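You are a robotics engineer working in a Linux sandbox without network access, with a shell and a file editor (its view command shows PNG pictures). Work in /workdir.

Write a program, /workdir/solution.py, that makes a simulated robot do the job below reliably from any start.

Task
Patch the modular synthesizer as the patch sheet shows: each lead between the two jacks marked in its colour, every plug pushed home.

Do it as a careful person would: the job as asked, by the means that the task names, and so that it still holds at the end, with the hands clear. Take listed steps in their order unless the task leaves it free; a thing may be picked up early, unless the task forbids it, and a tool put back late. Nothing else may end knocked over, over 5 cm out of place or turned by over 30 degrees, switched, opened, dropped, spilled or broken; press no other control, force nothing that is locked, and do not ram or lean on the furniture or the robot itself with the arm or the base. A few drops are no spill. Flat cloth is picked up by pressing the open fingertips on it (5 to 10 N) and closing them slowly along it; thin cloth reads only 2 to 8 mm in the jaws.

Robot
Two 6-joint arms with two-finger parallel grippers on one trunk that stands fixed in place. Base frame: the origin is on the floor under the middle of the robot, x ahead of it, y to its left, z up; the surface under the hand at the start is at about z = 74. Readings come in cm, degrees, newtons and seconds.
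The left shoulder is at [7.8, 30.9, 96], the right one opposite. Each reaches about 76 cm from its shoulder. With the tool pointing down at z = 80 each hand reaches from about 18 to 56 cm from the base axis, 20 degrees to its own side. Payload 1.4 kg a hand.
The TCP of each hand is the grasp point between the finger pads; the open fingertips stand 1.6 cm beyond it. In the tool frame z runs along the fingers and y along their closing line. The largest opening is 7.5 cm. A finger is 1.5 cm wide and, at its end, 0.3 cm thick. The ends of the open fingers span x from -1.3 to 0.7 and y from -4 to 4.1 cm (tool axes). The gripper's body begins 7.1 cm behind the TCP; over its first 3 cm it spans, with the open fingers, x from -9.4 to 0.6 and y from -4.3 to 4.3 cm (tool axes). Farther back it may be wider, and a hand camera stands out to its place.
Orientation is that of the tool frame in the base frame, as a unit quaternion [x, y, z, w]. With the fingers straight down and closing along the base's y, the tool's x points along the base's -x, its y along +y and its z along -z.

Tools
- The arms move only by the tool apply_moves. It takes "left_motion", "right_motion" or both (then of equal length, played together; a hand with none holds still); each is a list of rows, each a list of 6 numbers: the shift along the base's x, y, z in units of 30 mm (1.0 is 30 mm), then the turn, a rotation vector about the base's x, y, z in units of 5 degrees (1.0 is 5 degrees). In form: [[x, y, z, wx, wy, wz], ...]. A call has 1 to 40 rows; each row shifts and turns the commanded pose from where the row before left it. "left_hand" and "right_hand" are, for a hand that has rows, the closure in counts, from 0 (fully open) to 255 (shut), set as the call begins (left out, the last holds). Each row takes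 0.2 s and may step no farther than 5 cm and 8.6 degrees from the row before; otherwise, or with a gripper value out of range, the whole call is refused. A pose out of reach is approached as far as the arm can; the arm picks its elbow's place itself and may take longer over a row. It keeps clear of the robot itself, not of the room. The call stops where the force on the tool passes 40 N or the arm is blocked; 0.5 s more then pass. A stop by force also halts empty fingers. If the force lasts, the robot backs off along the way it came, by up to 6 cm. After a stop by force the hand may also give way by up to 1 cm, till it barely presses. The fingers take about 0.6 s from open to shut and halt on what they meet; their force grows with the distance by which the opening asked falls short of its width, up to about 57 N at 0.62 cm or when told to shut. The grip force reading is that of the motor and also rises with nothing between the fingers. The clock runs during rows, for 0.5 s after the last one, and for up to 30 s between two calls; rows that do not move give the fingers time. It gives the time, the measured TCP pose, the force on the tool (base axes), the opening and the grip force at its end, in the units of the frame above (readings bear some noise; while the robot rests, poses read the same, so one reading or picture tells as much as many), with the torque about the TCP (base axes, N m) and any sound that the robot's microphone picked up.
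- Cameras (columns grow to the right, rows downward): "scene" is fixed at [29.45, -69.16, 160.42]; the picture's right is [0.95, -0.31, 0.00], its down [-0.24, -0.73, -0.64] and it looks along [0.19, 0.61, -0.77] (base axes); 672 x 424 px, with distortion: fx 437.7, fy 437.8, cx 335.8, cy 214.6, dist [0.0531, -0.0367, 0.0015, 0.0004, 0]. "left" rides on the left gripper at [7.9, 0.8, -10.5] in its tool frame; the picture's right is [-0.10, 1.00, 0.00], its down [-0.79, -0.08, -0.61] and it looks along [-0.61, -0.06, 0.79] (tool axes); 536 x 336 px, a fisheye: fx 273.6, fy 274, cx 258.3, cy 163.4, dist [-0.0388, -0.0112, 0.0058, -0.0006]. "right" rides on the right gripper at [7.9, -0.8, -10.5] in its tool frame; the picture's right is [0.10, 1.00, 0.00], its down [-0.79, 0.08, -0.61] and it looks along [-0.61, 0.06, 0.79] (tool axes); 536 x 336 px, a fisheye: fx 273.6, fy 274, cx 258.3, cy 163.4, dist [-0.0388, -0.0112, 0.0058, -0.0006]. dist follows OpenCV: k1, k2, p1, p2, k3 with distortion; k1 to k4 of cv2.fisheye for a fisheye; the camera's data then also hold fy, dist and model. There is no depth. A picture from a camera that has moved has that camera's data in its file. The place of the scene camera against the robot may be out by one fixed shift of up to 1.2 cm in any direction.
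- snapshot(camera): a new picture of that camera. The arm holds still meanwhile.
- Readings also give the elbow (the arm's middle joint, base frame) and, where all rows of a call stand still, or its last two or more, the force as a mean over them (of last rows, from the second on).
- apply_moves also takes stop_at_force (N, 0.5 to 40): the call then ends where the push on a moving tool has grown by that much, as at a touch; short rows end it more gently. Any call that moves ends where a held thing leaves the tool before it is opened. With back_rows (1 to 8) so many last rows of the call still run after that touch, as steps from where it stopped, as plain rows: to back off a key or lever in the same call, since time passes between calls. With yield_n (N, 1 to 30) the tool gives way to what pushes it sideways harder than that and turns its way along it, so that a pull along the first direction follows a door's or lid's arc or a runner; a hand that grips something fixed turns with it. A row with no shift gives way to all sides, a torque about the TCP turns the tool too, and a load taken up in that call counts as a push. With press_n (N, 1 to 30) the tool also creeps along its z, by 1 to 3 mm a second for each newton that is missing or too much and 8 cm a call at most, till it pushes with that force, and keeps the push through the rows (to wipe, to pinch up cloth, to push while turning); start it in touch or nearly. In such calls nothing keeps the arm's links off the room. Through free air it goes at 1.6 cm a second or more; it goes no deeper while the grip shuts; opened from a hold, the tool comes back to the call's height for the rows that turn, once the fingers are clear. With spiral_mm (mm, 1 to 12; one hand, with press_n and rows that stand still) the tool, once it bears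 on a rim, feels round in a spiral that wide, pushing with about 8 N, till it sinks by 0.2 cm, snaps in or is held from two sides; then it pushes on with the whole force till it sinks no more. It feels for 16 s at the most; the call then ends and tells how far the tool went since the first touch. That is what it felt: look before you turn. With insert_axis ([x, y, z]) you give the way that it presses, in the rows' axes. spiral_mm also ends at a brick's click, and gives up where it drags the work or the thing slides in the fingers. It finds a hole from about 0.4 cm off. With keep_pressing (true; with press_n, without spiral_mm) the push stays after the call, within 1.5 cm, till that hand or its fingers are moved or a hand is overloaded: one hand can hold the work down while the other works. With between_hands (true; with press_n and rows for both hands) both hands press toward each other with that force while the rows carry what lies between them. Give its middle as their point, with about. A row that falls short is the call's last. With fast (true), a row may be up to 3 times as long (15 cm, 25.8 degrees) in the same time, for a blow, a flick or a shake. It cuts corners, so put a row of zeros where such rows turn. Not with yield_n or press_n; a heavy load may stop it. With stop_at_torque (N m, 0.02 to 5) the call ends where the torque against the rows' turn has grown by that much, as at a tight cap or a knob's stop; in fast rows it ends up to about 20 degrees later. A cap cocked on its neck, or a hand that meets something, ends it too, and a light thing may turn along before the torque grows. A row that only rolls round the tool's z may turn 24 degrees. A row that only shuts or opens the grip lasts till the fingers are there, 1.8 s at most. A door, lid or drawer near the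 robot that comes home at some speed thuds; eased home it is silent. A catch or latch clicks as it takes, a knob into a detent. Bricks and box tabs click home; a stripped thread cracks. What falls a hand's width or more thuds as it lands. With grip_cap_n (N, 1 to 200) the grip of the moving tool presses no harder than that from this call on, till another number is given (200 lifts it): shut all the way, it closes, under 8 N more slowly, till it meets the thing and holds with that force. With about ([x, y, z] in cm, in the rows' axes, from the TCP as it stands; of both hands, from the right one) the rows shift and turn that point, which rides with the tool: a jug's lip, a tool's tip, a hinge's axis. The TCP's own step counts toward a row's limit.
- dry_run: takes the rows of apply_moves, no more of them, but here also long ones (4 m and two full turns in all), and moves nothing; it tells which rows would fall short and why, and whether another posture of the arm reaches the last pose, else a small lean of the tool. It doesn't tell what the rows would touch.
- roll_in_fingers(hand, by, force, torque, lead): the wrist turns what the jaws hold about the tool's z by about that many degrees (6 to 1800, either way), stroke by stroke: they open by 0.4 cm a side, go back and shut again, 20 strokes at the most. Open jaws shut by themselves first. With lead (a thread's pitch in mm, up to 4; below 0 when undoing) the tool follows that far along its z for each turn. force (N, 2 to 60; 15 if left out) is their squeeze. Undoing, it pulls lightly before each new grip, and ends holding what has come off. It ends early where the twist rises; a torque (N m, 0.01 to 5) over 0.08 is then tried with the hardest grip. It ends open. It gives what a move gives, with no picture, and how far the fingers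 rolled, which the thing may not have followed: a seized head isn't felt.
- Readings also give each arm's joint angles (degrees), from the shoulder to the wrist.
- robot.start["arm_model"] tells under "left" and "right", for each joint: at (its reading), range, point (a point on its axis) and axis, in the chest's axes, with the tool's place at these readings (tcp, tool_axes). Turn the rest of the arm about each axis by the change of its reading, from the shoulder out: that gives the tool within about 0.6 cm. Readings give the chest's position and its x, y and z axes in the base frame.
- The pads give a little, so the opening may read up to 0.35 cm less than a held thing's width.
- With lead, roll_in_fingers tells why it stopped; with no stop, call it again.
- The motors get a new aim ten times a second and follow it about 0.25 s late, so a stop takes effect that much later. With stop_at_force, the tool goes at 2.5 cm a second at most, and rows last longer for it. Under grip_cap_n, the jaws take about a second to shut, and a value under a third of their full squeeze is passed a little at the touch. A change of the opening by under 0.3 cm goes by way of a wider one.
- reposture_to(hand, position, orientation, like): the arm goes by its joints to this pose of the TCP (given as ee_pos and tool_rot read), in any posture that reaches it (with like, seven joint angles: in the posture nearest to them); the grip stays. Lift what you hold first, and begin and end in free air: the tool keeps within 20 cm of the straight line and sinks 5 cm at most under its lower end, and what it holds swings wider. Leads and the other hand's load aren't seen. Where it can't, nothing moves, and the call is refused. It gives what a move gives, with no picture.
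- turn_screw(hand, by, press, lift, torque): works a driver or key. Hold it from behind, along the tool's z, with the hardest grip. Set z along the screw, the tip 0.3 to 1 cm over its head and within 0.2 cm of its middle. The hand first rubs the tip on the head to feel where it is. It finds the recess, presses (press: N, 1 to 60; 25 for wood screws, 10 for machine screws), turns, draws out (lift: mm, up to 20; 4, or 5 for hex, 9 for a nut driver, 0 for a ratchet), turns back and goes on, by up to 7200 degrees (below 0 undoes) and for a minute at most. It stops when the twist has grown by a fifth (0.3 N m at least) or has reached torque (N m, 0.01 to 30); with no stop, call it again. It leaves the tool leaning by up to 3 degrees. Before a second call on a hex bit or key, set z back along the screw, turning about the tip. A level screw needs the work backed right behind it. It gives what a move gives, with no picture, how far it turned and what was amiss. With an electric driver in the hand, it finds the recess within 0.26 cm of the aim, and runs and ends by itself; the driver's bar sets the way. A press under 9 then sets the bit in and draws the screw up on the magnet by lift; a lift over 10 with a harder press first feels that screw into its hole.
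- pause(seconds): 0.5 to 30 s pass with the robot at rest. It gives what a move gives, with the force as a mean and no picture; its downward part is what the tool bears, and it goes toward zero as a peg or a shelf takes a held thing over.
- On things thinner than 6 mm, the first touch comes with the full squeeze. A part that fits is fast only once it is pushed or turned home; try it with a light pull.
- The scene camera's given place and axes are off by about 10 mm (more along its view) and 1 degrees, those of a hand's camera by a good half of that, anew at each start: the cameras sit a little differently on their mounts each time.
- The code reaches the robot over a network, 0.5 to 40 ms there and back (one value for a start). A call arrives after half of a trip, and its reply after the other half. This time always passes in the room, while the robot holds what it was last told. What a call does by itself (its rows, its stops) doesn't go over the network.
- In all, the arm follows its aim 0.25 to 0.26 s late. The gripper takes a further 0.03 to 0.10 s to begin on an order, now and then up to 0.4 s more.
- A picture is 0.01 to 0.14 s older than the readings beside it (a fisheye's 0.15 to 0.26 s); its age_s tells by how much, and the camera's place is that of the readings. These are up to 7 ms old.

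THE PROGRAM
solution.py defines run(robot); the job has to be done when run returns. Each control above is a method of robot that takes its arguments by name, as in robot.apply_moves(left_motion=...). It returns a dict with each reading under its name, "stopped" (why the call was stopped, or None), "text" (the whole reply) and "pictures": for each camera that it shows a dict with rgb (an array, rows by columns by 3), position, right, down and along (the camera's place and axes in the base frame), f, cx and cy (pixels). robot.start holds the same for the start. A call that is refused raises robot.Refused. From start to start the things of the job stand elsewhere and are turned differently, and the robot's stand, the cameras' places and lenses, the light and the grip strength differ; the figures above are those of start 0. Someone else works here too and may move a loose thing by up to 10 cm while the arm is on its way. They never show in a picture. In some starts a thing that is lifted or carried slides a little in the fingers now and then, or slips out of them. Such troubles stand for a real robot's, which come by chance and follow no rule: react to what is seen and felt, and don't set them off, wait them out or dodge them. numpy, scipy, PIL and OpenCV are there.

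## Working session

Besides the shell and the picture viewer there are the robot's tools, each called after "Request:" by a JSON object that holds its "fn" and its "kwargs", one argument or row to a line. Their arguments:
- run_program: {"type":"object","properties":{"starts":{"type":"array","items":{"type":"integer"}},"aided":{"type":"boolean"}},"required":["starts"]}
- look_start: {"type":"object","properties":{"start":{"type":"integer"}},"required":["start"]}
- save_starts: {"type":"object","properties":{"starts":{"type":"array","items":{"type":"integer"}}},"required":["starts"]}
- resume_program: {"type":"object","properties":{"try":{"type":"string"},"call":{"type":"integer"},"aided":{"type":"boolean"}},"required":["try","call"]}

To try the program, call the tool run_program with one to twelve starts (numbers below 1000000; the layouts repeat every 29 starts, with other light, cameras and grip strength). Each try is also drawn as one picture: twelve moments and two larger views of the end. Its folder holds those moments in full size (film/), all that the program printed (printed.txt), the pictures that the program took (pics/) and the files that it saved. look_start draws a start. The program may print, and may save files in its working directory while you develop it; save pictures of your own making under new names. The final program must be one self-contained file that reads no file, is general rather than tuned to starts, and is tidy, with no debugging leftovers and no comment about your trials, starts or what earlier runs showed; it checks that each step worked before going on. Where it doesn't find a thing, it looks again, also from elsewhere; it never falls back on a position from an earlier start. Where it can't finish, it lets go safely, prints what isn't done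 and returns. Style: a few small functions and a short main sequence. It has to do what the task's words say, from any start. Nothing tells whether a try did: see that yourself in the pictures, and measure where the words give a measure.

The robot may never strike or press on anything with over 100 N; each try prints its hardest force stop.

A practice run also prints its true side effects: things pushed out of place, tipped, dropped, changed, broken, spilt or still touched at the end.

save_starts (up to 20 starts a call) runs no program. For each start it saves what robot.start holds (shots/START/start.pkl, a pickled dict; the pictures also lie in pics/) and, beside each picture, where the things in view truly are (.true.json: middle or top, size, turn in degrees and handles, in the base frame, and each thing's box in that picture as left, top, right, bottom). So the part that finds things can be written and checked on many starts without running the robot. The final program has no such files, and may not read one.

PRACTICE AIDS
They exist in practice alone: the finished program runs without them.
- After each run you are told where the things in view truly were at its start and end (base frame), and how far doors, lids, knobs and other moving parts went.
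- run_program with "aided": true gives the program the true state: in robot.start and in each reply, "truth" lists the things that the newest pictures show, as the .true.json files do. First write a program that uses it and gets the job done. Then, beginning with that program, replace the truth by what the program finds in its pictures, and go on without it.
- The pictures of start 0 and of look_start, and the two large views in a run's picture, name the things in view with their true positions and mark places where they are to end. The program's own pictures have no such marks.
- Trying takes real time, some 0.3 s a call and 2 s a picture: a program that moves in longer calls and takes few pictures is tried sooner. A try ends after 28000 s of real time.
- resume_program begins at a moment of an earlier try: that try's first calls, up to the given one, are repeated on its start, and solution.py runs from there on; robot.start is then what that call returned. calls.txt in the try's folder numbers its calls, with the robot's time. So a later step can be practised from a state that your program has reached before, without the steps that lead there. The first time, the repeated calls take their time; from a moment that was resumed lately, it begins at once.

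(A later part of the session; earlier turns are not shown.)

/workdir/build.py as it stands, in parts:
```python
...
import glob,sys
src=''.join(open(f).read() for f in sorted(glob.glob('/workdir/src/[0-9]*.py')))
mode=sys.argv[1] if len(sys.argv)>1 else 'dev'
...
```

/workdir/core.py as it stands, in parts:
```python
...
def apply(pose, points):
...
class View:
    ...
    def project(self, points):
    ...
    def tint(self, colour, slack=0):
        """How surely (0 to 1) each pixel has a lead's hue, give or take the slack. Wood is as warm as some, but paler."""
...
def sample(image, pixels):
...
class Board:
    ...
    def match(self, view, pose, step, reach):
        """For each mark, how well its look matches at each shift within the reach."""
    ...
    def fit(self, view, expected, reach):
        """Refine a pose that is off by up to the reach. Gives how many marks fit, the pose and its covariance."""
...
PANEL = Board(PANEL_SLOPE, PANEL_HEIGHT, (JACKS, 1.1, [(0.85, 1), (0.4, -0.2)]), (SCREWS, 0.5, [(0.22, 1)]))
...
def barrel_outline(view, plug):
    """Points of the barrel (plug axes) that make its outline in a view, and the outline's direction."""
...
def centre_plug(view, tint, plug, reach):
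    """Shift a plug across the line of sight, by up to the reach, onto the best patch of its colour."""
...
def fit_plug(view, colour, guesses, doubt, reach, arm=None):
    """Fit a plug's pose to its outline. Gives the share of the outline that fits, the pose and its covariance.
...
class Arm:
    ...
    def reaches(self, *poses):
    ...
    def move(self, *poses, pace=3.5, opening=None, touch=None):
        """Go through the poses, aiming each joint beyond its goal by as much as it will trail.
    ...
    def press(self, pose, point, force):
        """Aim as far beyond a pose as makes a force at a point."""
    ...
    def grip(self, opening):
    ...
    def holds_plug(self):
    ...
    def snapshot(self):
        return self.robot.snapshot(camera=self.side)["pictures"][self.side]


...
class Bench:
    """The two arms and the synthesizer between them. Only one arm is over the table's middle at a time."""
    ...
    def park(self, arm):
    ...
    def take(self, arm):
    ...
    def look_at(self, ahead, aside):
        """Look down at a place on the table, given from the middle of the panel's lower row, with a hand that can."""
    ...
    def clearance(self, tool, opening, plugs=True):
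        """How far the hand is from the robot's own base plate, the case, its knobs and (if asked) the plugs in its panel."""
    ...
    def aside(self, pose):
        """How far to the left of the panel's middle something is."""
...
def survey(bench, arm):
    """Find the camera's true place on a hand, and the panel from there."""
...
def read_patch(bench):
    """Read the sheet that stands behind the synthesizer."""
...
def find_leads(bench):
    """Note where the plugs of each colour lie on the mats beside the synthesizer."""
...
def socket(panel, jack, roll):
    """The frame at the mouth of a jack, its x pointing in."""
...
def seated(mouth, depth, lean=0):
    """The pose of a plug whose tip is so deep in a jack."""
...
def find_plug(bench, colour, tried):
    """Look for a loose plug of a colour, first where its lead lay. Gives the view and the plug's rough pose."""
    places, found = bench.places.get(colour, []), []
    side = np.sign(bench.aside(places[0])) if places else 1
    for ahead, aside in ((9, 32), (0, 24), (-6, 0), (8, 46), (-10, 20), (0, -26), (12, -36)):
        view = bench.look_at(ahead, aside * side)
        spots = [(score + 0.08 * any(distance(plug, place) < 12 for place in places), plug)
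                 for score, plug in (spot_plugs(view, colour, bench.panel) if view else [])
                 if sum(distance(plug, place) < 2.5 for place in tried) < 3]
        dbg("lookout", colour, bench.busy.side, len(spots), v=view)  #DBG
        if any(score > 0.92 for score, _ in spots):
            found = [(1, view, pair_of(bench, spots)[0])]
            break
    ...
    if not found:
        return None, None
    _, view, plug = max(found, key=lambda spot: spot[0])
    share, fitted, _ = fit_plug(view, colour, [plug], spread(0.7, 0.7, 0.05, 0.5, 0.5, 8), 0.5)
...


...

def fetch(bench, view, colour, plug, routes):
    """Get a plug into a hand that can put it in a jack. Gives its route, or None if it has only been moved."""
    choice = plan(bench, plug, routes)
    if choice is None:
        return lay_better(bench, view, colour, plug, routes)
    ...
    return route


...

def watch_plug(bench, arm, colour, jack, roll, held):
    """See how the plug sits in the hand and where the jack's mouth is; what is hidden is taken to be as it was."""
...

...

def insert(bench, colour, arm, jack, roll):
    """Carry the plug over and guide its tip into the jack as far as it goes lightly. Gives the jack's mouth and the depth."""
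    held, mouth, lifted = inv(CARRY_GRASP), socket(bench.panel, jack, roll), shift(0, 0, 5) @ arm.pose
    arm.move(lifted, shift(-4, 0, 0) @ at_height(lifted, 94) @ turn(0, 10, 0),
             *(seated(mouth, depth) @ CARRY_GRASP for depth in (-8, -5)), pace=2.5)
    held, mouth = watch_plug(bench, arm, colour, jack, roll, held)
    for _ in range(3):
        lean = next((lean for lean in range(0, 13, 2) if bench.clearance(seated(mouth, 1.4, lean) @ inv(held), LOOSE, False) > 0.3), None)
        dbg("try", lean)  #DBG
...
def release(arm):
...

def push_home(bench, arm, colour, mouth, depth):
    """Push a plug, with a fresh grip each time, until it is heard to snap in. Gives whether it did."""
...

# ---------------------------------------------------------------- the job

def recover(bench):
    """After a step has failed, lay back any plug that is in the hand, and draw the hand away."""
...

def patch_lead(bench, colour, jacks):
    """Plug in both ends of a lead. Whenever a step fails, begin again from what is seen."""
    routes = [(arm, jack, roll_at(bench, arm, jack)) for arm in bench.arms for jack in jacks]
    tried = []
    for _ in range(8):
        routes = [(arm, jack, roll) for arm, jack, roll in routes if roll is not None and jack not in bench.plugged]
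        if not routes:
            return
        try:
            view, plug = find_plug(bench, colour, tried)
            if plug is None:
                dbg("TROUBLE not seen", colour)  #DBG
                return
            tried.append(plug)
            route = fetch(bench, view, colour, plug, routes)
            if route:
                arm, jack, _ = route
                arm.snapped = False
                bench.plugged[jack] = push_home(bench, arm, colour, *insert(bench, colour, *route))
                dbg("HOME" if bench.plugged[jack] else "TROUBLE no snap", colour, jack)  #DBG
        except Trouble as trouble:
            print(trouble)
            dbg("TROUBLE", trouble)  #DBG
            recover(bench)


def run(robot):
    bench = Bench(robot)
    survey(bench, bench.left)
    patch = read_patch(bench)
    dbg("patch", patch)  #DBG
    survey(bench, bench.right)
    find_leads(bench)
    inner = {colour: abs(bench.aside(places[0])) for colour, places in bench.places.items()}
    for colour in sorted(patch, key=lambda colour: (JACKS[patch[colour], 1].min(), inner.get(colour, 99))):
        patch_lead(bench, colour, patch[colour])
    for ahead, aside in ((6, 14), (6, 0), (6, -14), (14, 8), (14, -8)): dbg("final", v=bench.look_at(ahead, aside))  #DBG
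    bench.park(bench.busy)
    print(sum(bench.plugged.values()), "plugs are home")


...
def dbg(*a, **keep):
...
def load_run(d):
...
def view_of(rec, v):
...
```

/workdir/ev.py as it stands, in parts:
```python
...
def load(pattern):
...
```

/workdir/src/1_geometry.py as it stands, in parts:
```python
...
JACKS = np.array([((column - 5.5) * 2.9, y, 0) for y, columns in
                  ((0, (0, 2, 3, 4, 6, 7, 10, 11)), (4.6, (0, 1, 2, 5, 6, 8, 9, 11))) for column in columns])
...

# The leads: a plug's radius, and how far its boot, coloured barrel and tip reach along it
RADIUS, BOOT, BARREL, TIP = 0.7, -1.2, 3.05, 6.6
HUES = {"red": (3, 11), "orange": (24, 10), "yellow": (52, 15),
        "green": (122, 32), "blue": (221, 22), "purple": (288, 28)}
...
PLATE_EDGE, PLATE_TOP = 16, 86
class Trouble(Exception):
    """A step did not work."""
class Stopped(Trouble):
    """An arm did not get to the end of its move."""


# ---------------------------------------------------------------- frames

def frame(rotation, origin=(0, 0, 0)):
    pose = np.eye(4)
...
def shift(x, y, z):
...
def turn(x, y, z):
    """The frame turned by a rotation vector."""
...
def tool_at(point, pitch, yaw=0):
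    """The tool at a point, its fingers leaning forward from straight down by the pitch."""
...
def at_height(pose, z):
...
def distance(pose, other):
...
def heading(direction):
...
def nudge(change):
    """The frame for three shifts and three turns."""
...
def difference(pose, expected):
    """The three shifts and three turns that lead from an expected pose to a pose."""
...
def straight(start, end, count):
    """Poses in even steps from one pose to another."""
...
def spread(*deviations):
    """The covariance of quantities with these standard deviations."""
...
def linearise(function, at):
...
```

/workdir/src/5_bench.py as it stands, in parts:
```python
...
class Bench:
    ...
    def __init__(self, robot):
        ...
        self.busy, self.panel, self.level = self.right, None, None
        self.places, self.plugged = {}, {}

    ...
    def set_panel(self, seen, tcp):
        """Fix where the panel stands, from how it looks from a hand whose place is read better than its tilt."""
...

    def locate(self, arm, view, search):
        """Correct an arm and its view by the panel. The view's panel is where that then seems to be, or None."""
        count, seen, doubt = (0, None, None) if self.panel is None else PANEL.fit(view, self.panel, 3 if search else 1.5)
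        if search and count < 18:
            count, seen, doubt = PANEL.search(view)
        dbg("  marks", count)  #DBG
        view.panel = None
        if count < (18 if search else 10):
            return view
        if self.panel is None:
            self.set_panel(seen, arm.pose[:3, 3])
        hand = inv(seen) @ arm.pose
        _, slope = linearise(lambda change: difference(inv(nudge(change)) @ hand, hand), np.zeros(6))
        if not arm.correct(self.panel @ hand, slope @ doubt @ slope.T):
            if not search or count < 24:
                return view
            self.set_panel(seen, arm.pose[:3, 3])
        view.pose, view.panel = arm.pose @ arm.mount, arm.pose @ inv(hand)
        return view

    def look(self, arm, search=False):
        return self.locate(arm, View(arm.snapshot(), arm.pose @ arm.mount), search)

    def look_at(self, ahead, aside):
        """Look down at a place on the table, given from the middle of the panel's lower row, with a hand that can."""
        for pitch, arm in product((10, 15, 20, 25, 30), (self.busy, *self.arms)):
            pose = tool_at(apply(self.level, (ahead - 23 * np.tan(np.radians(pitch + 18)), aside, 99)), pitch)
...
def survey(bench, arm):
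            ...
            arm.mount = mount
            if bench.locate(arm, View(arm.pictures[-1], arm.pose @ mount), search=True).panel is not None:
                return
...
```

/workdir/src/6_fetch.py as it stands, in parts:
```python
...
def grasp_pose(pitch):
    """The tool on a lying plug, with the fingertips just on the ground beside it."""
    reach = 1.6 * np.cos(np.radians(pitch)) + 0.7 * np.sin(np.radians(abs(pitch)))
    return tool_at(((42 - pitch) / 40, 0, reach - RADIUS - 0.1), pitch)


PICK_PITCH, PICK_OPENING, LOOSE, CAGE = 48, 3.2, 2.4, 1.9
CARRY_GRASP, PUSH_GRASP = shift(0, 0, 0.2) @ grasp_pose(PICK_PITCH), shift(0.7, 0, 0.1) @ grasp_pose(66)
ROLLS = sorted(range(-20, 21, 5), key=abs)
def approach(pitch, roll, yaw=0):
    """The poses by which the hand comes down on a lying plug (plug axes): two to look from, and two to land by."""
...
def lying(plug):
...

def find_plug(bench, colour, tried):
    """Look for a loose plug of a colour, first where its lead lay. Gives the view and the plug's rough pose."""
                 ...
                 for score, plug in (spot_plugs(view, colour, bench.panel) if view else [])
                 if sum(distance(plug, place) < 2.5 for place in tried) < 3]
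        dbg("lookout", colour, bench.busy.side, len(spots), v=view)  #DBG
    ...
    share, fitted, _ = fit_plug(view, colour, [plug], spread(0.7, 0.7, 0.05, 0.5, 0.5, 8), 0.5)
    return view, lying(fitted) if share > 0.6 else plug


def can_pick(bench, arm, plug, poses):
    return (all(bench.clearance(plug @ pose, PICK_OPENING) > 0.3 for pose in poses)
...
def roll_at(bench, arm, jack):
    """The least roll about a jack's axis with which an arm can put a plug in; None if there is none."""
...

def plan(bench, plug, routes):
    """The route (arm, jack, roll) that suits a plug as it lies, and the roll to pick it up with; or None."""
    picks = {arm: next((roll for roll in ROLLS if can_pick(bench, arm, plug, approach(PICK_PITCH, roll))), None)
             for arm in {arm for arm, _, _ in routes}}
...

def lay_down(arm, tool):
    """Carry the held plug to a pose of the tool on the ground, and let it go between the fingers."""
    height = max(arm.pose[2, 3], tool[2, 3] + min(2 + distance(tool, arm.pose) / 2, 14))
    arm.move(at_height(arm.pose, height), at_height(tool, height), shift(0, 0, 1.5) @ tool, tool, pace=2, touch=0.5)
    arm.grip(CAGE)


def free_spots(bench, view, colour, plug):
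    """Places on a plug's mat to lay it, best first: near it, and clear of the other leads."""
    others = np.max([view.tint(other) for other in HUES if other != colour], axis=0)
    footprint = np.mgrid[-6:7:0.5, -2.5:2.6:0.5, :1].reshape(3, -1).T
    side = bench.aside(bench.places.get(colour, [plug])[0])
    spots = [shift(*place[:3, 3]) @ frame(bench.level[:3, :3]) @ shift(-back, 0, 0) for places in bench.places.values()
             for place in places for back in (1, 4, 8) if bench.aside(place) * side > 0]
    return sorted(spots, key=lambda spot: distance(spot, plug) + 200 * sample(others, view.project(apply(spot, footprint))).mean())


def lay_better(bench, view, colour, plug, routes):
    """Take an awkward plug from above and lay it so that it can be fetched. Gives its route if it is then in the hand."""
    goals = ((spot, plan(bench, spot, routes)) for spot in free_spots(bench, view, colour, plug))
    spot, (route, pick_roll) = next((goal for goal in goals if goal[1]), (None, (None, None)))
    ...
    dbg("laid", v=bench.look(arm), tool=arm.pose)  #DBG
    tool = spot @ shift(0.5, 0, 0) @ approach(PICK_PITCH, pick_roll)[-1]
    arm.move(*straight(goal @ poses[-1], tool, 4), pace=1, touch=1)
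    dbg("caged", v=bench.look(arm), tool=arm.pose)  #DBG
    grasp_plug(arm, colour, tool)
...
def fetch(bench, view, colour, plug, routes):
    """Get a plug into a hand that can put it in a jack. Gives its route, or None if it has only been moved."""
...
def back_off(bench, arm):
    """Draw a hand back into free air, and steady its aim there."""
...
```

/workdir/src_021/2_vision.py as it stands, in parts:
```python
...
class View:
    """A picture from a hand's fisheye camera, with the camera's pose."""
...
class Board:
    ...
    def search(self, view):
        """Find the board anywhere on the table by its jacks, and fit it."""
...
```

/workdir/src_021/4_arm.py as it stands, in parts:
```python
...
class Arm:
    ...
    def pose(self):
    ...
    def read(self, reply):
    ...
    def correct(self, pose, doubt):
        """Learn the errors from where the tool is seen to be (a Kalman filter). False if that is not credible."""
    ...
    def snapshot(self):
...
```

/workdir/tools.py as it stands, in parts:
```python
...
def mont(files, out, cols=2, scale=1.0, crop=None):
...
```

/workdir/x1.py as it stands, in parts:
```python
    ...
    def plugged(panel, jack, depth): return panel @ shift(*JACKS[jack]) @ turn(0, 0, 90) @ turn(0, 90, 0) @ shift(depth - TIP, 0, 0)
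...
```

```bash
cd /workdir && cat > t39.py <<'E'
from core import *
import core,sys
from tools import mont
core.dbg=lambda *a,**k:None
PATCH=dict(red=(8,10),blue=(9,13),green=(11,12),orange=(14,15),yellow=(2,4),purple=(5,6))
ims=[]
for d in sys.argv[1:]:
    log,rec=load_run(d); panel=[l[2]['panel'] for l in log if l[0]=='panel'][-1]; print(d)
    for l in [l for l in log if l[0]=='final' and l[2]['v']]:
        v=view_of(rec,l[2]['v']); n,seen,_=PANEL.fit(v,panel,1.5); sc=[s.max() for s in PANEL.match(v,seen,.1,.3)][:16]
        out='%d n%d empty %s|'%(l[1],n,' '.join('%.1f'%sc[j] for j in (0,1,3,7)))
        im=cv2.resize(v.rgb.astype(np.uint8)[:,:,::-1],None,fx=2,fy=2,interpolation=cv2.INTER_CUBIC)
        for c,J in PATCH.items():
            t=v.tint(c,4)
            for j in J:
                S=[centre_plug(v,t,seated(socket(seen,j,0),dd),.15)[1] for dd in (3.05,2.3,1.5,.8)]
                out+=' %s%.1f/%.1f%s'%(c[0],sc[j],S[0],'' if np.argmax(S)==0 else '*%.1f'%max(S))
                p=seated(socket(seen,j,0),3.05)
                for q in v.project(apply(p,barrel_outline(v,p)[0])): cv2.circle(im,tuple((q*2+.5).round().astype(int).tolist()),0,(255,255,255))
        print(out); ims.append(im[200:])
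mont(ims[:5:2]+ims[5:6],'tmp/m.png',2,.75)
E
python3 t39.py runs/021_start*
```

```text
runs/021_start29
406 n18 empty 0.8 0.5 0.8 0.4| r-0.0/0.8 r-0.0/0.7*0.7 b0.2/0.7 b0.4/0.8 g0.2/0.7 g0.2/0.6 o0.3/0.3*0.4 o0.2/0.6 y0.4/0.5 y0.3/0.9 p0.2/0.2*0.3 p0.4/0.7
408 n20 empty 0.8 0.9 0.9 0.5| r0.4/0.6*0.6 r0.3/0.8 b0.1/0.4 b0.5/0.5*0.6 g0.2/0.7 g0.2/0.8 o0.2/0.8 o0.3/0.8 y0.4/0.8*0.8 y0.2/0.8*0.8 p0.5/0.4*0.4 p0.4/0.7
411 n20 empty 0.9 0.4 0.9 0.8| r0.3/0.3*0.4 r0.4/0.8*0.8 b0.3/0.1 b0.3/0.5*0.5 g0.2/0.6*0.6 g0.3/0.7 o0.0/0.7 o-0.0/0.6 y0.2/0.3 y0.4/0.8 p0.4/0.7 p0.2/0.6
414 n18 empty 0.9 0.9 0.9 0.8| r0.3/0.8 r0.3/0.8 b0.6/0.8 b0.4/0.8 g0.4/0.8 g0.4/0.8 o0.3/0.7 o0.4/0.7 y0.2/0.7 y0.4/0.6*0.6 p0.5/0.4 p0.3/0.7
417 n19 empty 0.9 0.9 0.8 0.9| r0.4/0.5*0.5 r0.4/0.8 b0.4/0.5*0.5 b0.5/0.8 g0.3/0.8 g0.3/0.8 o0.2/0.8*0.8 o0.3/0.8 y0.4/0.8 y0.3/0.8 p0.3/0.4*0.5 p0.4/0.7*0.7
runs/021_start30
390 n18 empty 0.8 0.8 0.8 0.4| r0.1/0.7 r0.1/0.7 b0.3/0.7 b0.3/0.8 g0.1/0.7 g0.1/0.6 o0.2/0.2*0.2 o0.2/0.6 y0.4/0.6 y0.2/0.8 p0.3/0.3*0.4 p0.4/0.8
392 n18 empty 0.7 0.9 0.9 0.6| r0.4/0.5*0.5 r0.2/0.8 b0.2/0.3*0.4 b0.3/0.7 g0.1/0.7 g0.2/0.6 o0.3/0.7 o0.2/0.8 y0.4/0.8*0.8 y0.2/0.7*0.7 p0.5/0.3*0.3 p0.3/0.8
394 n20 empty 0.9 0.2 0.9 0.9| r0.1/0.3*0.3 r0.3/0.8*0.8 b0.1/0.1 b0.3/0.7*0.7 g0.1/0.6*0.6 g0.2/0.7 o-0.0/0.6 o-0.0/0.7 y0.3/0.4*0.4 y0.2/0.7 p0.4/0.7*0.7 p0.2/0.7*0.7
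396 n17 empty 0.9 0.9 0.9 0.8| r0.4/0.8 r0.5/0.8*0.8 b0.6/0.8*0.8 b0.3/0.8 g0.4/0.8 g0.3/0.8 o0.3/0.7 o0.3/0.8 y0.4/0.6*0.7 y0.4/0.6*0.7 p0.5/0.4*0.5 p0.3/0.8
398 n16 empty 0.9 0.9 0.9 0.9| r0.4/0.4*0.5 r0.4/0.8 b0.3/0.5*0.5 b0.4/0.8*0.8 g0.3/0.8*0.8 g0.4/0.8*0.8 o0.3/0.7 o0.3/0.8 y0.3/0.8 y0.3/0.6*0.7 p0.4/0.3*0.3 p0.4/0.8
runs/021_start32
379 n16 empty 0.7 0.7 0.8 0.4| r0.1/0.7 r0.3/0.7*0.7 b0.3/0.8 b0.2/0.9 g0.4/0.7*0.7 g0.1/0.6 o0.1/0.1*0.3 o0.2/0.7 y0.6/0.5 y0.2/0.8 p0.1/0.2*0.3 p0.4/0.8
381 n20 empty 0.6 0.9 0.9 0.6| r0.0/0.6*0.6 r0.3/0.7*0.7 b0.1/0.5*0.6 b0.5/0.7*0.8 g0.2/0.7 g0.4/0.7 o0.2/0.7*0.7 o0.3/0.8 y0.4/0.7*0.8 y0.2/0.8 p0.6/0.4 p0.5/0.8
383 n21 empty 0.9 0.4 0.9 0.5| r0.3/0.2*0.3 r0.3/0.8 b0.2/0.2 b0.1/0.8*0.8 g0.2/0.6 g0.3/0.7 o0.1/0.5 o0.2/0.7 y0.3/0.4*0.4 y0.2/0.4 p0.4/0.7 p0.3/0.7
385 n18 empty 0.9 0.7 0.9 0.7| r0.4/0.8*0.8 r0.3/0.8*0.8 b0.4/0.8 b0.4/0.8 g0.4/0.8 g0.4/0.8 o0.2/0.7*0.7 o0.4/0.7 y0.4/0.7*0.7 y0.3/0.5*0.5 p0.5/0.5 p0.4/0.7*0.8
387 n15 empty 0.6 0.4 0.3 0.9| r0.3/0.5*0.6 r0.3/0.8 b0.2/0.6 b0.3/0.8 g0.4/0.7*0.8 g0.5/0.7*0.8 o0.4/0.8*0.8 o0.1/0.8 y0.2/0.4 y0.3/0.7 p0.4/0.6 p0.4/0.7*0.7
runs/021_start33
451 n19 empty 0.6 0.8 0.9 0.4| r0.1/0.7 r0.1/0.7 b0.1/0.7 b0.3/0.8 g0.2/0.8 g0.1/0.6 o0.2/0.2*0.3 o0.2/0.6 y0.4/0.4 y0.2/0.8 p0.4/0.4 p0.4/0.7
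453 n19 empty 0.6 0.9 0.9 0.6| r0.4/0.6*0.6 r0.3/0.8 b0.2/0.5 b0.4/0.7*0.7 g0.2/0.8 g0.2/0.7 o0.2/0.7 o0.3/0.8 y0.4/0.8*0.8 y0.1/0.4*0.4 p0.6/0.3*0.3 p0.4/0.8
455 n22 empty 0.9 0.4 0.9 0.9| r0.3/0.3*0.3 r0.3/0.8 b0.2/0.2 b0.3/0.7*0.7 g0.2/0.6 g0.3/0.7*0.7 o0.1/0.5 o0.2/0.6 y0.5/0.5*0.6 y0.2/0.7 p0.5/0.7*0.7 p0.3/0.7
457 n13 empty 0.4 0.5 0.9 0.8| r0.4/0.8*0.8 r0.4/0.8*0.8 b0.5/0.8 b0.4/0.8 g0.3/0.8 g0.3/0.8 o0.3/0.7 o0.4/0.7 y0.4/0.7 y0.3/0.5 p0.5/0.5 p0.3/0.7*0.7
459 n17 empty 0.9 0.8 0.8 0.9| r0.3/0.2*0.4 r0.4/0.8 b0.2/0.4*0.4 b0.2/0.8*0.8 g0.3/0.7 g0.4/0.7*0.8 o0.1/0.7 o0.3/0.8 y0.4/0.8 y0.3/0.7*0.7 p0.4/0.4*0.5 p0.6/0.7
```

View /workdir/tmp/m.png

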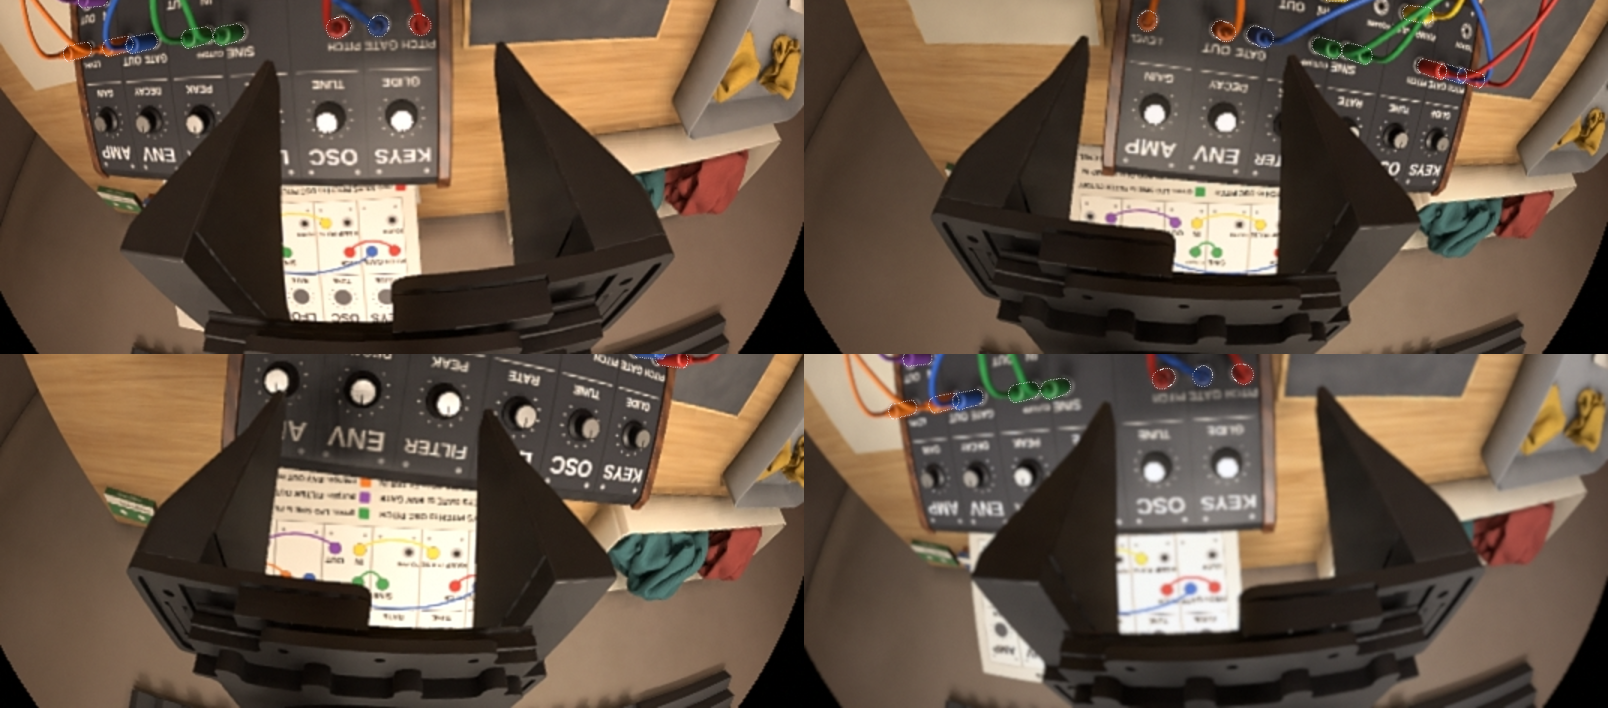

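```bash
cd /workdir && cat > ed.py <<'E'
G,V,P,A,B,F,J=['/workdir/src/'+n for n in ('1_geometry.py','2_vision.py','3_plugs.py','4_arm.py','5_bench.py','6_fetch.py','7_job.py')]
def sub(f,a,b):
    s=open(f).read(); assert s.count(a)==1,(f,a,s.count(a)); open(f,'w').write(s.replace(a,b))
def func(f,name,new):
    """replace a top-level function (or method) by new text"""
    import re
    s=open(f).read(); m=re.search(r'^( *)def %s\('%name,s,re.M); ind=m[1]
    e=re.compile(r'^ {0,%d}\S'%len(ind),re.M).search(s,m.end()+1); end=e.start() if e else len(s)
    old=s[m.start():end]; tail=old[len(old.rstrip('\n')):]
    open(f,'w').write(s[:m.start()]+(new.strip('\n')+tail if new else '')+s[end:])
E
python3 - <<'E'
from ed import *
sub(G,"""# The leads: a plug's radius, and how far its boot, coloured barrel and tip reach along it
RADIUS, BOOT, BARREL, TIP = 0.7, -1.2, 3.05, 6.6
""","""# The leads: a plug's radius, how far its boot, coloured barrel and tip reach along it, and how deep the tip goes in
RADIUS, BOOT, BARREL, TIP, HOME = 0.7, -1.2, 3.05, 6.6, 3.1
""")
# bench
sub(B,"self.places, self.plugged = {}, {}","self.places, self.tried, self.plugged, self.home = {}, [], {}, set()")
func(B,'locate','''
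    def locate(self, arm, view, search):
        """Correct an arm and its view by the panel, if that is seen. The view's panel is where it then seems to be."""
        count, seen, doubt = (0, None, None) if self.panel is None else PANEL.fit(view, self.panel, 3 if search else 1.5)
        if search and count < 18:
            count, seen, doubt = PANEL.search(view)
        dbg("  marks", count)  #DBG
        view.panel = self.panel
        if count < (18 if search else 10):
            return False
        if self.panel is None:
            self.set_panel(seen, arm.pose[:3, 3])
        hand = inv(seen) @ arm.pose
        _, slope = linearise(lambda change: difference(inv(nudge(change)) @ hand, hand), np.zeros(6))
        if not arm.correct(self.panel @ hand, slope @ doubt @ slope.T):
            if not search or count < 22:
                return False
            self.set_panel(seen, arm.pose[:3, 3])
        view.pose, view.panel = arm.pose @ arm.mount, arm.pose @ inv(hand)
        return True
''')
func(B,'look','''
    def look(self, arm, search=False):
        view = View(arm.snapshot(), arm.pose @ arm.mount)
        view.located = self.locate(arm, view, False) or search and self.locate(arm, view, True)
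        return view
''')
sub(B,"search=True).panel is not None:","search=True):")
E
grep -n "def look" -A 8 src/5_bench.py
```

```text
60:    def look(self, arm, search=False):
61-        view = View(arm.snapshot(), arm.pose @ arm.mount)
62-        view.located = self.locate(arm, view, False) or search and self.locate(arm, view, True)
63-        return view
64-
65:    def look_at(self, ahead, aside):
66-        """Look down at a place on the table, given from the middle of the panel's lower row, with a hand that can."""
67-        for pitch, arm in product((10, 15, 20, 25, 30), (self.busy, *self.arms)):
68-            pose = tool_at(apply(self.level, (ahead - 23 * np.tan(np.radians(pitch + 18)), aside, 99)), pitch)
69-            if arm.reaches(pose):
70-                self.take(arm).move(pose, opening=7.5)
71-                return self.look(arm, search=True)
72-        return None
73-
```

```bash
cd /workdir && for d in runs/021_start*; do grep -B2 '\] held' $d/dbg.txt | grep marks | awk '{printf "%s ",$3}'; echo; done; for d in runs/021_start*; do grep -B2 '\] plug' $d/dbg.txt | grep marks | awk '{printf "%s ",$3}'; echo; done; grep -h chi runs/021_start*/dbg.txt | awk '{print $NF}' | sort -n | tail -5
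```

```text
24 26 26 23 25 23 24 24 23 20 23 23 26 23 23 24 18 14 12 22 22 21 18 21 22 21 19 19 19 20 19 20 16 18 19 16 18 13 
26 27 26 24 25 24 24 25 26 26 21 21 20 25 23 23 24 21 18 22 20 20 21 21 19 23 22 21 18 17 18 18 17 18 17 15 18 17 17 
25 29 27 23 27 25 24 26 25 20 24 23 22 25 24 24 22 20 22 20 19 21 19 19 19 20 20 18 20 18 19 17 16 19 16 19 15 15 18 17 16 17 
23 27 26 21 24 23 24 23 22 22 21 24 24 26 27 26 26 22 22 22 20 20 17 19 18 18 24 20 19 20 17 17 17 18 18 19 13 14 16 16 
27 10 12 0 17 0 0 0 27 12 12 9 17 9 15 0 0 0 24 0 0 0 0 0 0 0 
30 8 14 0 8 0 0 0 17 0 10 0 17 0 12 0 16 0 0 0 0 0 0 0 
29 10 9 0 19 0 0 0 20 9 0 0 17 0 0 0 18 0 0 0 0 0 0 0 
26 0 16 0 0 0 0 0 22 0 9 0 0 0 0 0 11 0 15 0 0 0 15 0 0 0 8 0 0 0 
12.67
12.99
13.40
14.40
18.01
```

```bash
cd /workdir && python3 - <<'E'
from ed import *
sub(B,"view.located = self.locate(arm, view, False) or search and self.locate(arm, view, True)","view.located = self.locate(arm, view, search)")
# fetch
sub(F,"tool_at(((42 - pitch) / 40,","tool_at(((34 - pitch) / 40,")
sub(F,"shift(0, 0, 0.2) @ grasp_pose(PICK_PITCH), shift(0.7, 0, 0.1) @ grasp_pose(66)","shift(0.7, 0, 0.2) @ grasp_pose(PICK_PITCH), shift(0.9, 0, 0.1) @ grasp_pose(66)")
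sub(F,"def find_plug(bench, colour, tried):","def find_plug(bench, colour):")
sub(F,"for place in tried) < 3]","for place in bench.tried) < 3]")
sub(F,"""    return view, lying(fitted) if share > 0.6 else plug
""","""    bench.tried.append(plug)
    return view, lying(fitted) if share > 0.6 else plug
""")
func(F,'can_pick','''
def can_pick(bench, arm, plug, poses, margin=0.3):
    return (all(bench.clearance(plug @ pose, PICK_OPENING) > margin for pose in poses)
            and arm.reaches(plug @ poses[-1], plug @ poses[0]))
''')
sub(F,"def plan(bench, plug, routes):","def plan(bench, plug, routes, margin=0.3):")
sub(F,"approach(PICK_PITCH, roll))), None)","approach(PICK_PITCH, roll), margin)), None)")
func(F,'free_spots','''
def free_spots(bench, view, colour, plug):
    """Places on a plug's mat to lay it, best first: near, clear of other leads, new, and little turned, since its lead is stiff."""
    others = np.max([view.tint(other) for other in HUES if other != colour], axis=0)
    footprint = np.mgrid[-6:7:0.5, -2.5:2.6:0.5, :1].reshape(3, -1).T
    side, skew = bench.aside(bench.places.get(colour, [plug])[0]), heading((inv(bench.level) @ plug)[:, 0])
    places = [place for places in bench.places.values() for place in places if bench.aside(place) * side > 0]
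    spots = [shift(*place[:3, 3]) @ frame(bench.level[:3, :3]) @ shift(-back, 0, 0) @ turn(0, 0, share * skew)
             for place, back, share in product(places, (1, 4, 8, 11), (1, 0.5, 0))]
    return sorted(spots, key=lambda spot: distance(spot, plug) + abs(difference(spot, plug)[5]) / 6
                  + 200 * sample(others, view.project(apply(spot, footprint))).mean()
                  + 6 * sum(distance(spot, place) < 4 for place in bench.tried[1:-1]))
''')
sub(F,"plan(bench, spot, routes)) for spot","plan(bench, spot, routes, margin=1.5)) for spot")
sub(F,"spot @ shift(0.5, 0, 0) @ approach","spot @ shift(0.3, 0, 0) @ approach")
sub(F,"""    arm.move(*straight(goal @ poses[-1], tool, 4), pace=1, touch=1)
""","""    arm.move(*straight(goal @ poses[-1], tool, 4), pace=1, touch=1)
""")
func(F,'lay_down','''
def lay_down(arm, tool):
    """Carry the held plug to a pose of the tool on the ground, and let it go between the fingers."""
    lifted = at_height(arm.pose, max(arm.pose[2, 3], tool[2, 3] + min(2 + distance(tool, arm.pose) / 2, 20)))
    arm.move(*straight(arm.pose, lifted, 3), at_height(tool, lifted[2, 3]), shift(0, 0, 1.5) @ tool, tool, pace=2, touch=0.5)
    arm.grip(CAGE)
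''')
sub(F,"LOOSE, CAGE = 48, 3.2, 2.4, 1.9","LOOSE, CAGE = 48, 3.2, 2.4, 1.8")
# job
func(J,'watch_plug','''
def watch_plug(bench, arm, colour, jack, roll, held=None):
    """See how the plug sits in the hand and where the jack's mouth is. What is hidden is taken to be as it last was."""
    if not arm.holds_plug():
        raise Trouble(f"the {colour} plug has slipped out")
    view = bench.look(arm)
    guesses = [arm.pose @ inv(CARRY_GRASP) @ shift(-along, 0, 0) @ turn(0, tilt, 0)
               for along in (0, -0.7, 0.7, 1.4, 2.1) for tilt in sorted(range(-16, 17, 4), key=abs)]
    share, plug, _ = fit_plug(view, colour, guesses, spread(1, 0.08, 0.3, 0.5, 8, 1), 0.6, arm)
    grasp = inv(plug) @ arm.pose  #DBG
    dbg("held", share, view.located, arm.width, grasp[:3, 3], np.degrees(np.arcsin(grasp[0, [2, 1]])), "tip", apply(inv(socket(view.panel, jack, roll)) @ plug, (TIP, 0, 0)), v=view, tool=arm.pose, plug=plug, colour=colour, width=arm.width)  #DBG
    if held is None and (share < 0.3 or not view.located):
        raise Trouble(f"the {colour} plug and its jack are not in sight")
    return inv(arm.pose) @ plug if held is None or share > 0.6 else held, socket(view.panel, jack, roll)
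''')
sub(J,'''    held, mouth, lifted = inv(CARRY_GRASP), socket(bench.panel, jack, roll), shift(0, 0, 5) @ arm.pose
    arm.move(lifted, shift(-4, 0, 0) @ at_height(lifted, 94) @ turn(0, 10, 0),
             *(seated(mouth, depth) @ CARRY_GRASP for depth in (-8, -5)), pace=2.5)
    held, mouth = watch_plug(bench, arm, colour, jack, roll, held)
''','''    carry(arm, seated(socket(bench.panel, jack, roll), -5) @ CARRY_GRASP)
    held, mouth = watch_plug(bench, arm, colour, jack, roll)
''')
sub(J,'''def insert(bench, colour, arm, jack, roll):''','''def carry(arm, tool):
    """Lift the held plug straight off the ground, and take it over the knobs to a pose of the tool."""
    lifted = shift(0, 0, 6) @ arm.pose
    arm.move(*straight(arm.pose, lifted, 3), shift(-4, 0, 0) @ at_height(lifted, 96) @ turn(0, 10, 0),
             shift(-2, 0, 0) @ at_height(tool, 98), tool, pace=2.5)


def insert(bench, colour, arm, jack, roll):''')
sub(J,"LOOSE, False) > 0.3), None)","LOOSE, False) > 0.6), None)")
sub(J,"range(0, 13, 2)","range(0, 15, 2)")
func(J,'push','''
def push(arm, colour, mouth, depth):
    """Take a plug that stands in its jack more from behind, so that the hand clears the knobs, and push it."""
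    arm.move(seated(mouth, depth) @ PUSH_GRASP, pace=1.5)
    dbg("regrip", difference(arm.pose @ inv(PUSH_GRASP), seated(mouth, depth)))  #DBG
    arm.grip(0)
    if not arm.holds_plug():
        raise Trouble(f"the {colour} plug did not stay in its jack")
    start, inward = arm.pose, mouth[:3, 0]
    for force in (12, 16, 20, 24, 27):
        gone = (arm.pose - start)[:3, 3] @ inward
        arm.press(shift(*(gone + 0.6) * inward) @ start, mouth[:3, 3], force * inward)
        dbg("push", force, arm.snapped, difference(arm.pose @ inv(PUSH_GRASP), seated(mouth, depth)), arm.force, arm.width)  #DBG
        if arm.snapped:
            return
''')
func(J,'push_home','''
def withdraw(arm):
    """Draw the open fingers off a plug in the panel, and upward off its lead."""
    plug = arm.pose @ inv(PUSH_GRASP)
    arm.move(plug @ shift(-2, 0, 2) @ PUSH_GRASP, plug @ shift(-13, 0, 4) @ PUSH_GRASP, pace=2.5)


def push_home(bench, arm, colour, mouth, depth):
    """Push a plug, with a fresh grip each time, until it is heard to snap in. Gives whether it did."""
    arm.picked_at = None
    release(arm)
    for _ in range(5):
        if arm.snapped:
            break
        try:
            push(arm, colour, mouth, depth)
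            release(arm)
        except Stopped:
            arm.grip(LOOSE)
            back_off(bench, arm)
        depth = 1.9
    withdraw(arm)
    return arm.snapped


def raise_loop(bench, first, last):
    """If a lead's loop would hang onto the robot's plate, twist its last plug in the jack so that the loop stands up."""
    span = JACKS[first] - JACKS[last]
    if apply(bench.panel, JACKS[last] + span / 2)[0] - LOOP + norm(span) ** 2 / 80 > PLATE_EDGE:
        return
    crowded = any(norm(JACKS[jack] - JACKS[last] - 2.9 * np.sign(span)) < 1 for jack in bench.plugged)
    plugs = [seated(socket(bench.panel, last, roll * np.sign(span[0])), HOME)
             for roll in (range(-20, 21, 10) if crowded else range(-10, 51, 10))]
    arm, plugs = max(((arm, [plug for plug in plugs if arm.reaches(plug @ PUSH_GRASP)]) for arm in (bench.busy, *bench.arms)),
                     key=lambda option: len(option[1]))
    if len(plugs) < 3:
        raise Trouble("a loop cannot be raised off the robot's plate")
    bench.take(arm).move(*(plugs[0] @ shift(-back, 0, up) @ PUSH_GRASP for back, up in ((13, 4), (3, 2.5))), pace=2.5, opening=LOOSE)
    dbg("twist", arm.side, len(plugs), v=bench.look(arm))  #DBG
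    for stroke in range(1 if JACKS[last, 1] else 2):
        arm.move(*(plug @ PUSH_GRASP for plug in plugs[::-1][:-1 if stroke else 0]), plugs[0] @ PUSH_GRASP, pace=1.5)
        arm.grip(0)
        arm.move(*(plug @ PUSH_GRASP for plug in plugs[1:]), touch=1.5)
        dbg("  twisted", arm.width, difference(arm.pose @ inv(PUSH_GRASP), plugs[-1]), arm.force)  #DBG
        release(arm)
    withdraw(arm)
''')
sub(G,"""# The leads: a plug's radius, how far its boot, coloured barrel and tip reach along it, and how deep the tip goes in
RADIUS, BOOT, BARREL, TIP, HOME = 0.7, -1.2, 3.05, 6.6, 3.1
""","""# The leads: a plug's radius, how far its boot, coloured barrel and tip reach along it, how deep the tip goes in,
# and how far a loop stands out from its jacks
RADIUS, BOOT, BARREL, TIP, HOME, LOOP = 0.7, -1.2, 3.05, 6.6, 3.1, 24
""")
s=open(J).read(); s=s[:s.index("def patch_lead(")]+'''def patch_lead(bench, colour, jacks):
    """Plug in the loose ends of a lead. Whenever a step fails, begin again from what is seen."""
    routes = [(arm, jack, roll_at(bench, arm, jack)) for arm in bench.arms for jack in jacks if jack not in bench.plugged]
    bench.tried = []
    for _ in range(8):
        routes = [(arm, jack, roll) for arm, jack, roll in routes if roll is not None and jack not in bench.plugged]
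        if not routes:
            return
        try:
            view, plug = find_plug(bench, colour)
            if plug is None:
                dbg("TROUBLE not seen", colour)  #DBG
                return
            route = fetch(bench, view, colour, plug, routes)
            if route is None:
                continue
            arm, jack, _ = route
            arm.snapped = False
            if push_home(bench, arm, colour, *insert(bench, colour, *route)):
                bench.home.add(jack)
            bench.plugged[jack] = colour
            dbg("HOME" if jack in bench.home else "TROUBLE no snap", colour, jack)  #DBG
            if bench.home.issuperset(jacks):
                raise_loop(bench, sum(jacks) - jack, jack)
        except (Trouble, bench.busy.robot.Refused) as trouble:
            print(trouble)
            dbg("TROUBLE", trouble)  #DBG
            recover(bench)


def check_plugs(bench):
    """Look over the panel, and forget any plug that is no longer in its jack."""
    views = [view for view in (bench.look_at(7, aside) for aside in (7, -7)) if view]
    for view in views: dbg("final", v=view)  #DBG
    for jack, colour in list(bench.plugged.items()):
        scores = [centre_plug(view, view.tint(colour, slack=4), seated(socket(view.panel, jack, 0), HOME), 0.3)[1] for view in views]
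        dbg("  seen", colour, jack, np.array(scores))  #DBG
        if max(scores, default=1) < 0.2:
            dbg("CHECK", colour, jack, "gone")  #DBG
            del bench.plugged[jack]
            bench.home.discard(jack)


def unfinished(bench, patch):
    """The leads that are not home at both ends. Those for the lower row come first, and then those that lie nearest."""
    inner = {colour: abs(bench.aside(places[0])) for colour, places in bench.places.items()}
    return sorted((colour for colour, jacks in patch.items() if not bench.home.issuperset(jacks)),
                  key=lambda colour: (JACKS[patch[colour], 1].min(), inner.get(colour, 99)))


def run(robot):
    bench, patch = Bench(robot), {}
    try:
        survey(bench, bench.left)
        patch = read_patch(bench)
        survey(bench, bench.right)
        find_leads(bench)
        for _ in range(3):
            for colour in unfinished(bench, patch):
                patch_lead(bench, colour, patch[colour])
            check_plugs(bench)
            if not unfinished(bench, patch):
                break
    except (Trouble, robot.Refused) as trouble:
        print(trouble)
        recover(bench)
    with suppress(Trouble, robot.Refused):
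        bench.park(bench.busy)
    left_over = unfinished(bench, patch) if patch else ["all"]
    print(f"Not patched: {', '.join(left_over)}" if left_over else "Every lead is patched and home.")
'''
open(J,'w').write(s)
E
grep -n "def back_off" -A 6 src/6_fetch.py
```

```text
163:def back_off(bench, arm):
164-    """Draw a hand back into free air, and steady its aim there."""
165-    away = shift(*6 * bench.panel[:3, 2]) @ arm.pose
166-    arm.move(away, at_height(away, max(away[2, 3], 95)), pace=2, touch=2.5)
167-    arm.renew_aim()
```

```bash
cd /workdir && python3 - <<'E'
from ed import *
sub(G,'''    """An arm did not get to the end of its move."""
''','''    """An arm did not get to the end of its move."""


class Lost(Trouble):
    """A plug is nowhere to be seen."""
''')
sub(A,'''        return self.robot.snapshot(camera=self.side)["pictures"][self.side]''','''        reply = self.robot.snapshot(camera=self.side)
        self.snapped |= "snap" in reply["text"].replace("snapshot", "")
        return reply["pictures"][self.side]''')
sub(F,"away = shift(*6 * bench.panel[:3, 2]) @ arm.pose","away = shift(-3.4, 0, 4.9) @ arm.pose")
sub(F,"def back_off(bench, arm):","def back_off(arm):")
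for f in (F,J):
    s=open(f).read(); open(f,'w').write(s.replace("back_off(bench, arm)","back_off(arm)"))
sub(F,"bench.tried[1:-1]","bench.tried[:-1]")
sub(F,"        return None, None\n","        raise Lost(f\"no loose {colour} plug is to be seen\")\n")
sub(F,"def fetch(bench, view, colour, plug, routes):","def fetch(bench, colour, routes):")
sub(F,"    choice = plan(bench, plug, routes)\n","    view, plug = find_plug(bench, colour)\n    choice = plan(bench, plug, routes)\n")
s=open(J).read(); i=s.index("def withdraw("); j=s.index("# ---------------------------------------------------------------- the job")
s=s[:i]+'''def reach_for(bench, arm, jack, roll):
    """Bring the open fingers just in front of a plug that stands in a jack. Gives the jack's mouth as seen from there."""
    plug = seated(socket(bench.panel, jack, roll), 2)
    bench.take(arm).move(plug @ shift(-12, 0, 4) @ PUSH_GRASP, plug @ shift(-2, 0, 2.5) @ PUSH_GRASP, pace=2.5, opening=LOOSE)
    view = bench.look(arm)
    dbg("reach_for", view.located, v=view)  #DBG
    return socket(view.panel, jack, roll)


def withdraw(arm):
    """Draw the open fingers off a plug in the panel, and upward off its lead."""
    plug = arm.pose @ inv(PUSH_GRASP)
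    arm.move(plug @ shift(-2, 0, 2) @ PUSH_GRASP, plug @ shift(-13, 0, 4) @ PUSH_GRASP, pace=2.5)


def push_home(arm, colour, mouth, depth):
    """Push a plug, with a fresh grip each time, until it is heard to snap in."""
    for _ in range(4):
        if not arm.snapped:
            push(arm, colour, mouth, depth)
            release(arm)
        depth = 1.9
    if not arm.snapped:
        raise Trouble(f"the {colour} plug does not snap home")


def raise_loop(bench, first, last):
    """If a lead's loop would hang onto the robot's plate, twist its last plug in the jack so that the loop stands up."""
    span = JACKS[first] - JACKS[last]
    if apply(bench.panel, JACKS[last] + span / 2)[0] - LOOP + norm(span) ** 2 / 80 > PLATE_EDGE:
        return
    crowded = any(norm(JACKS[jack] - JACKS[last] - 2.9 * np.sign(span)) < 1 for jack in bench.plugged)
    rolls = np.sign(span[0]) * (np.arange(-20, 21, 10) if crowded else np.arange(-10, 51, 10))
    options = [(arm, [roll for roll in rolls if arm.reaches(seated(socket(bench.panel, last, roll), HOME) @ PUSH_GRASP)])
               for arm in (bench.busy, *bench.arms)]
    arm, rolls = max(options, key=lambda option: len(option[1]))
    if len(rolls) < 3:
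        raise Trouble("a loop cannot be raised off the robot's plate")
    mouth = reach_for(bench, arm, last, rolls[0])
    stroke = [seated(mouth, HOME) @ turn(roll - rolls[0], 0, 0) @ PUSH_GRASP for roll in rolls]
    dbg("twist", arm.side, rolls)  #DBG
    for way_back in (stroke[:1], stroke[::-1])[:1 if JACKS[last, 1] else 2]:
        arm.move(*way_back, pace=1.5)
        arm.grip(0)
        arm.move(*stroke[1:], touch=1.5)
        dbg("  twisted", arm.width, difference(arm.pose, stroke[-1]), arm.force)  #DBG
        release(arm)
    withdraw(arm)


'''+s[j:]
open(J,'w').write(s)
func(J,'patch_lead','''
def plug_in(bench, colour, routes):
    """Get one end of a lead home: a loose plug while a jack is free, else one that stands in its jack."""
    free = [route for route in routes if route[1] not in bench.plugged]
    route = fetch(bench, colour, free) if free else min(routes, key=lambda route: abs(route[2]))
    if route is None:
        return
    arm, jack, _ = route
    arm.snapped = False
    mouth, depth = insert(bench, colour, *route) if free else (reach_for(bench, *route), 1.9)
    bench.plugged[jack], bench.tried, arm.picked_at = colour, [], None
    try:
        release(arm)
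        push_home(arm, colour, mouth, depth)
    finally:
        if arm.snapped:
            bench.home.append(jack)
            dbg("HOME", colour, jack)  #DBG
    withdraw(arm)


def patch_lead(bench, colour, jacks):
    """Plug in both ends of a lead. Whenever a step fails, begin again from what is seen."""
    routes = [(arm, jack, roll_at(bench, arm, jack)) for arm in bench.arms for jack in jacks]
    bench.tried = []
    for _ in range(9):
        try:
            if any(bench.plugged.get(jack) and jack not in bench.home for jack in jacks):
                check_plugs(bench)
            routes = [(arm, jack, roll) for arm, jack, roll in routes if roll is not None and jack not in bench.home]
            if routes:
                plug_in(bench, colour, routes)
                continue
            if all(jack in bench.home for jack in jacks):
                raise_loop(bench, *sorted(jacks, key=bench.home.index))
            return
        except (Trouble, bench.busy.robot.Refused) as trouble:
            print(trouble)
            dbg("TROUBLE", trouble)  #DBG
            if isinstance(trouble, Lost):
                return
            recover(bench)
''')
sub(J,"            bench.home.discard(jack)\n","            bench.home = [other for other in bench.home if other != jack]\n")
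sub(J,"if not bench.home.issuperset(jacks)),","if set(jacks) - set(bench.home)),")
sub(B,"{}, [], {}, set()","{}, [], {}, []")
E
python3 - <<'E'
import pickle
rec=pickle.load(open('/workdir/runs/021_start29/rec.pkl','rb'))
print([r[2]['text'] for r in rec if r[0]=='snapshot'][3]); print(list([r[2] for r in rec if r[0]=='snapshot'][3].keys()))
print([r[2]['text'] for r in rec if 'snap' in r[2]['text']][0])
print([k for k in [r[2] for r in rec if 'heard' in r[2]['text']][0]])
E
python3 build.py dev && python3 -c "import core"
```

```text
taken
['stopped', 'text', 'taken', 'truth', 'pictures']
clock: 70.0
left_ee_pos: [40.46, 7.7, 82.67]
left_tool_rot: [0.018, 0.993, 0.004, 0.113]
left_wrist_force: [-16.9, 3.6, 14.7]
left_mean force: [-15.64, 3.86, 15.23]
left_moment: [-0.03, 0.06, 0.02]
left_width: 1.31
left_gripper_force: 56.9
left_joint angles: [32.7, 35.3, 0.0, 92.8, 41.0, 97.1, 30.0]
left_elbow: [20.2, 20.64, 117.6]
right_ee_pos: [23.69, -52.43, 100.4]
right_tool_rot: [0.225, 0.971, -0.022, 0.076]
right_wrist_force: [1.4, -1.5, -1.6]
right_mean force: [1.45, -1.4, -0.24]
right_moment: [-0.05, 0.0, -0.06]
right_width: 7.51
right_gripper_force: 0.0
right_joint angles: [-50.1, 4.0, 0.0, 94.0, 73.4, 86.8, -23.7]
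right_elbow: [8.68, -32.89, 122.42]
left joints allow a turn about the tool's z of: [150.0, -90.0]
chest position: [-0.05, 0.0, 96.0]
chest axes: [[1.0, 0.0, 0.0005], [0.0, 1.0, 0.0], [-0.0005, 0.0, 1.0]]
heard: snap
['stopped', 'text', 'clock', 'left_ee_pos', 'left_tool_rot', 'left_wrist_force', 'left_mean force', 'left_moment', 'left_width', 'left_gripper_force', 'left_joint angles', 'left_elbow', 'right_ee_pos', 'right_tool_rot', 'right_wrist_force', 'right_mean force', 'right_moment', 'right_width', 'right_gripper_force', 'right_joint angles', 'right_elbow', "left joints allow a turn about the tool's z of", 'chest position', 'chest axes', 'heard', 'truth', 'pictures']
```

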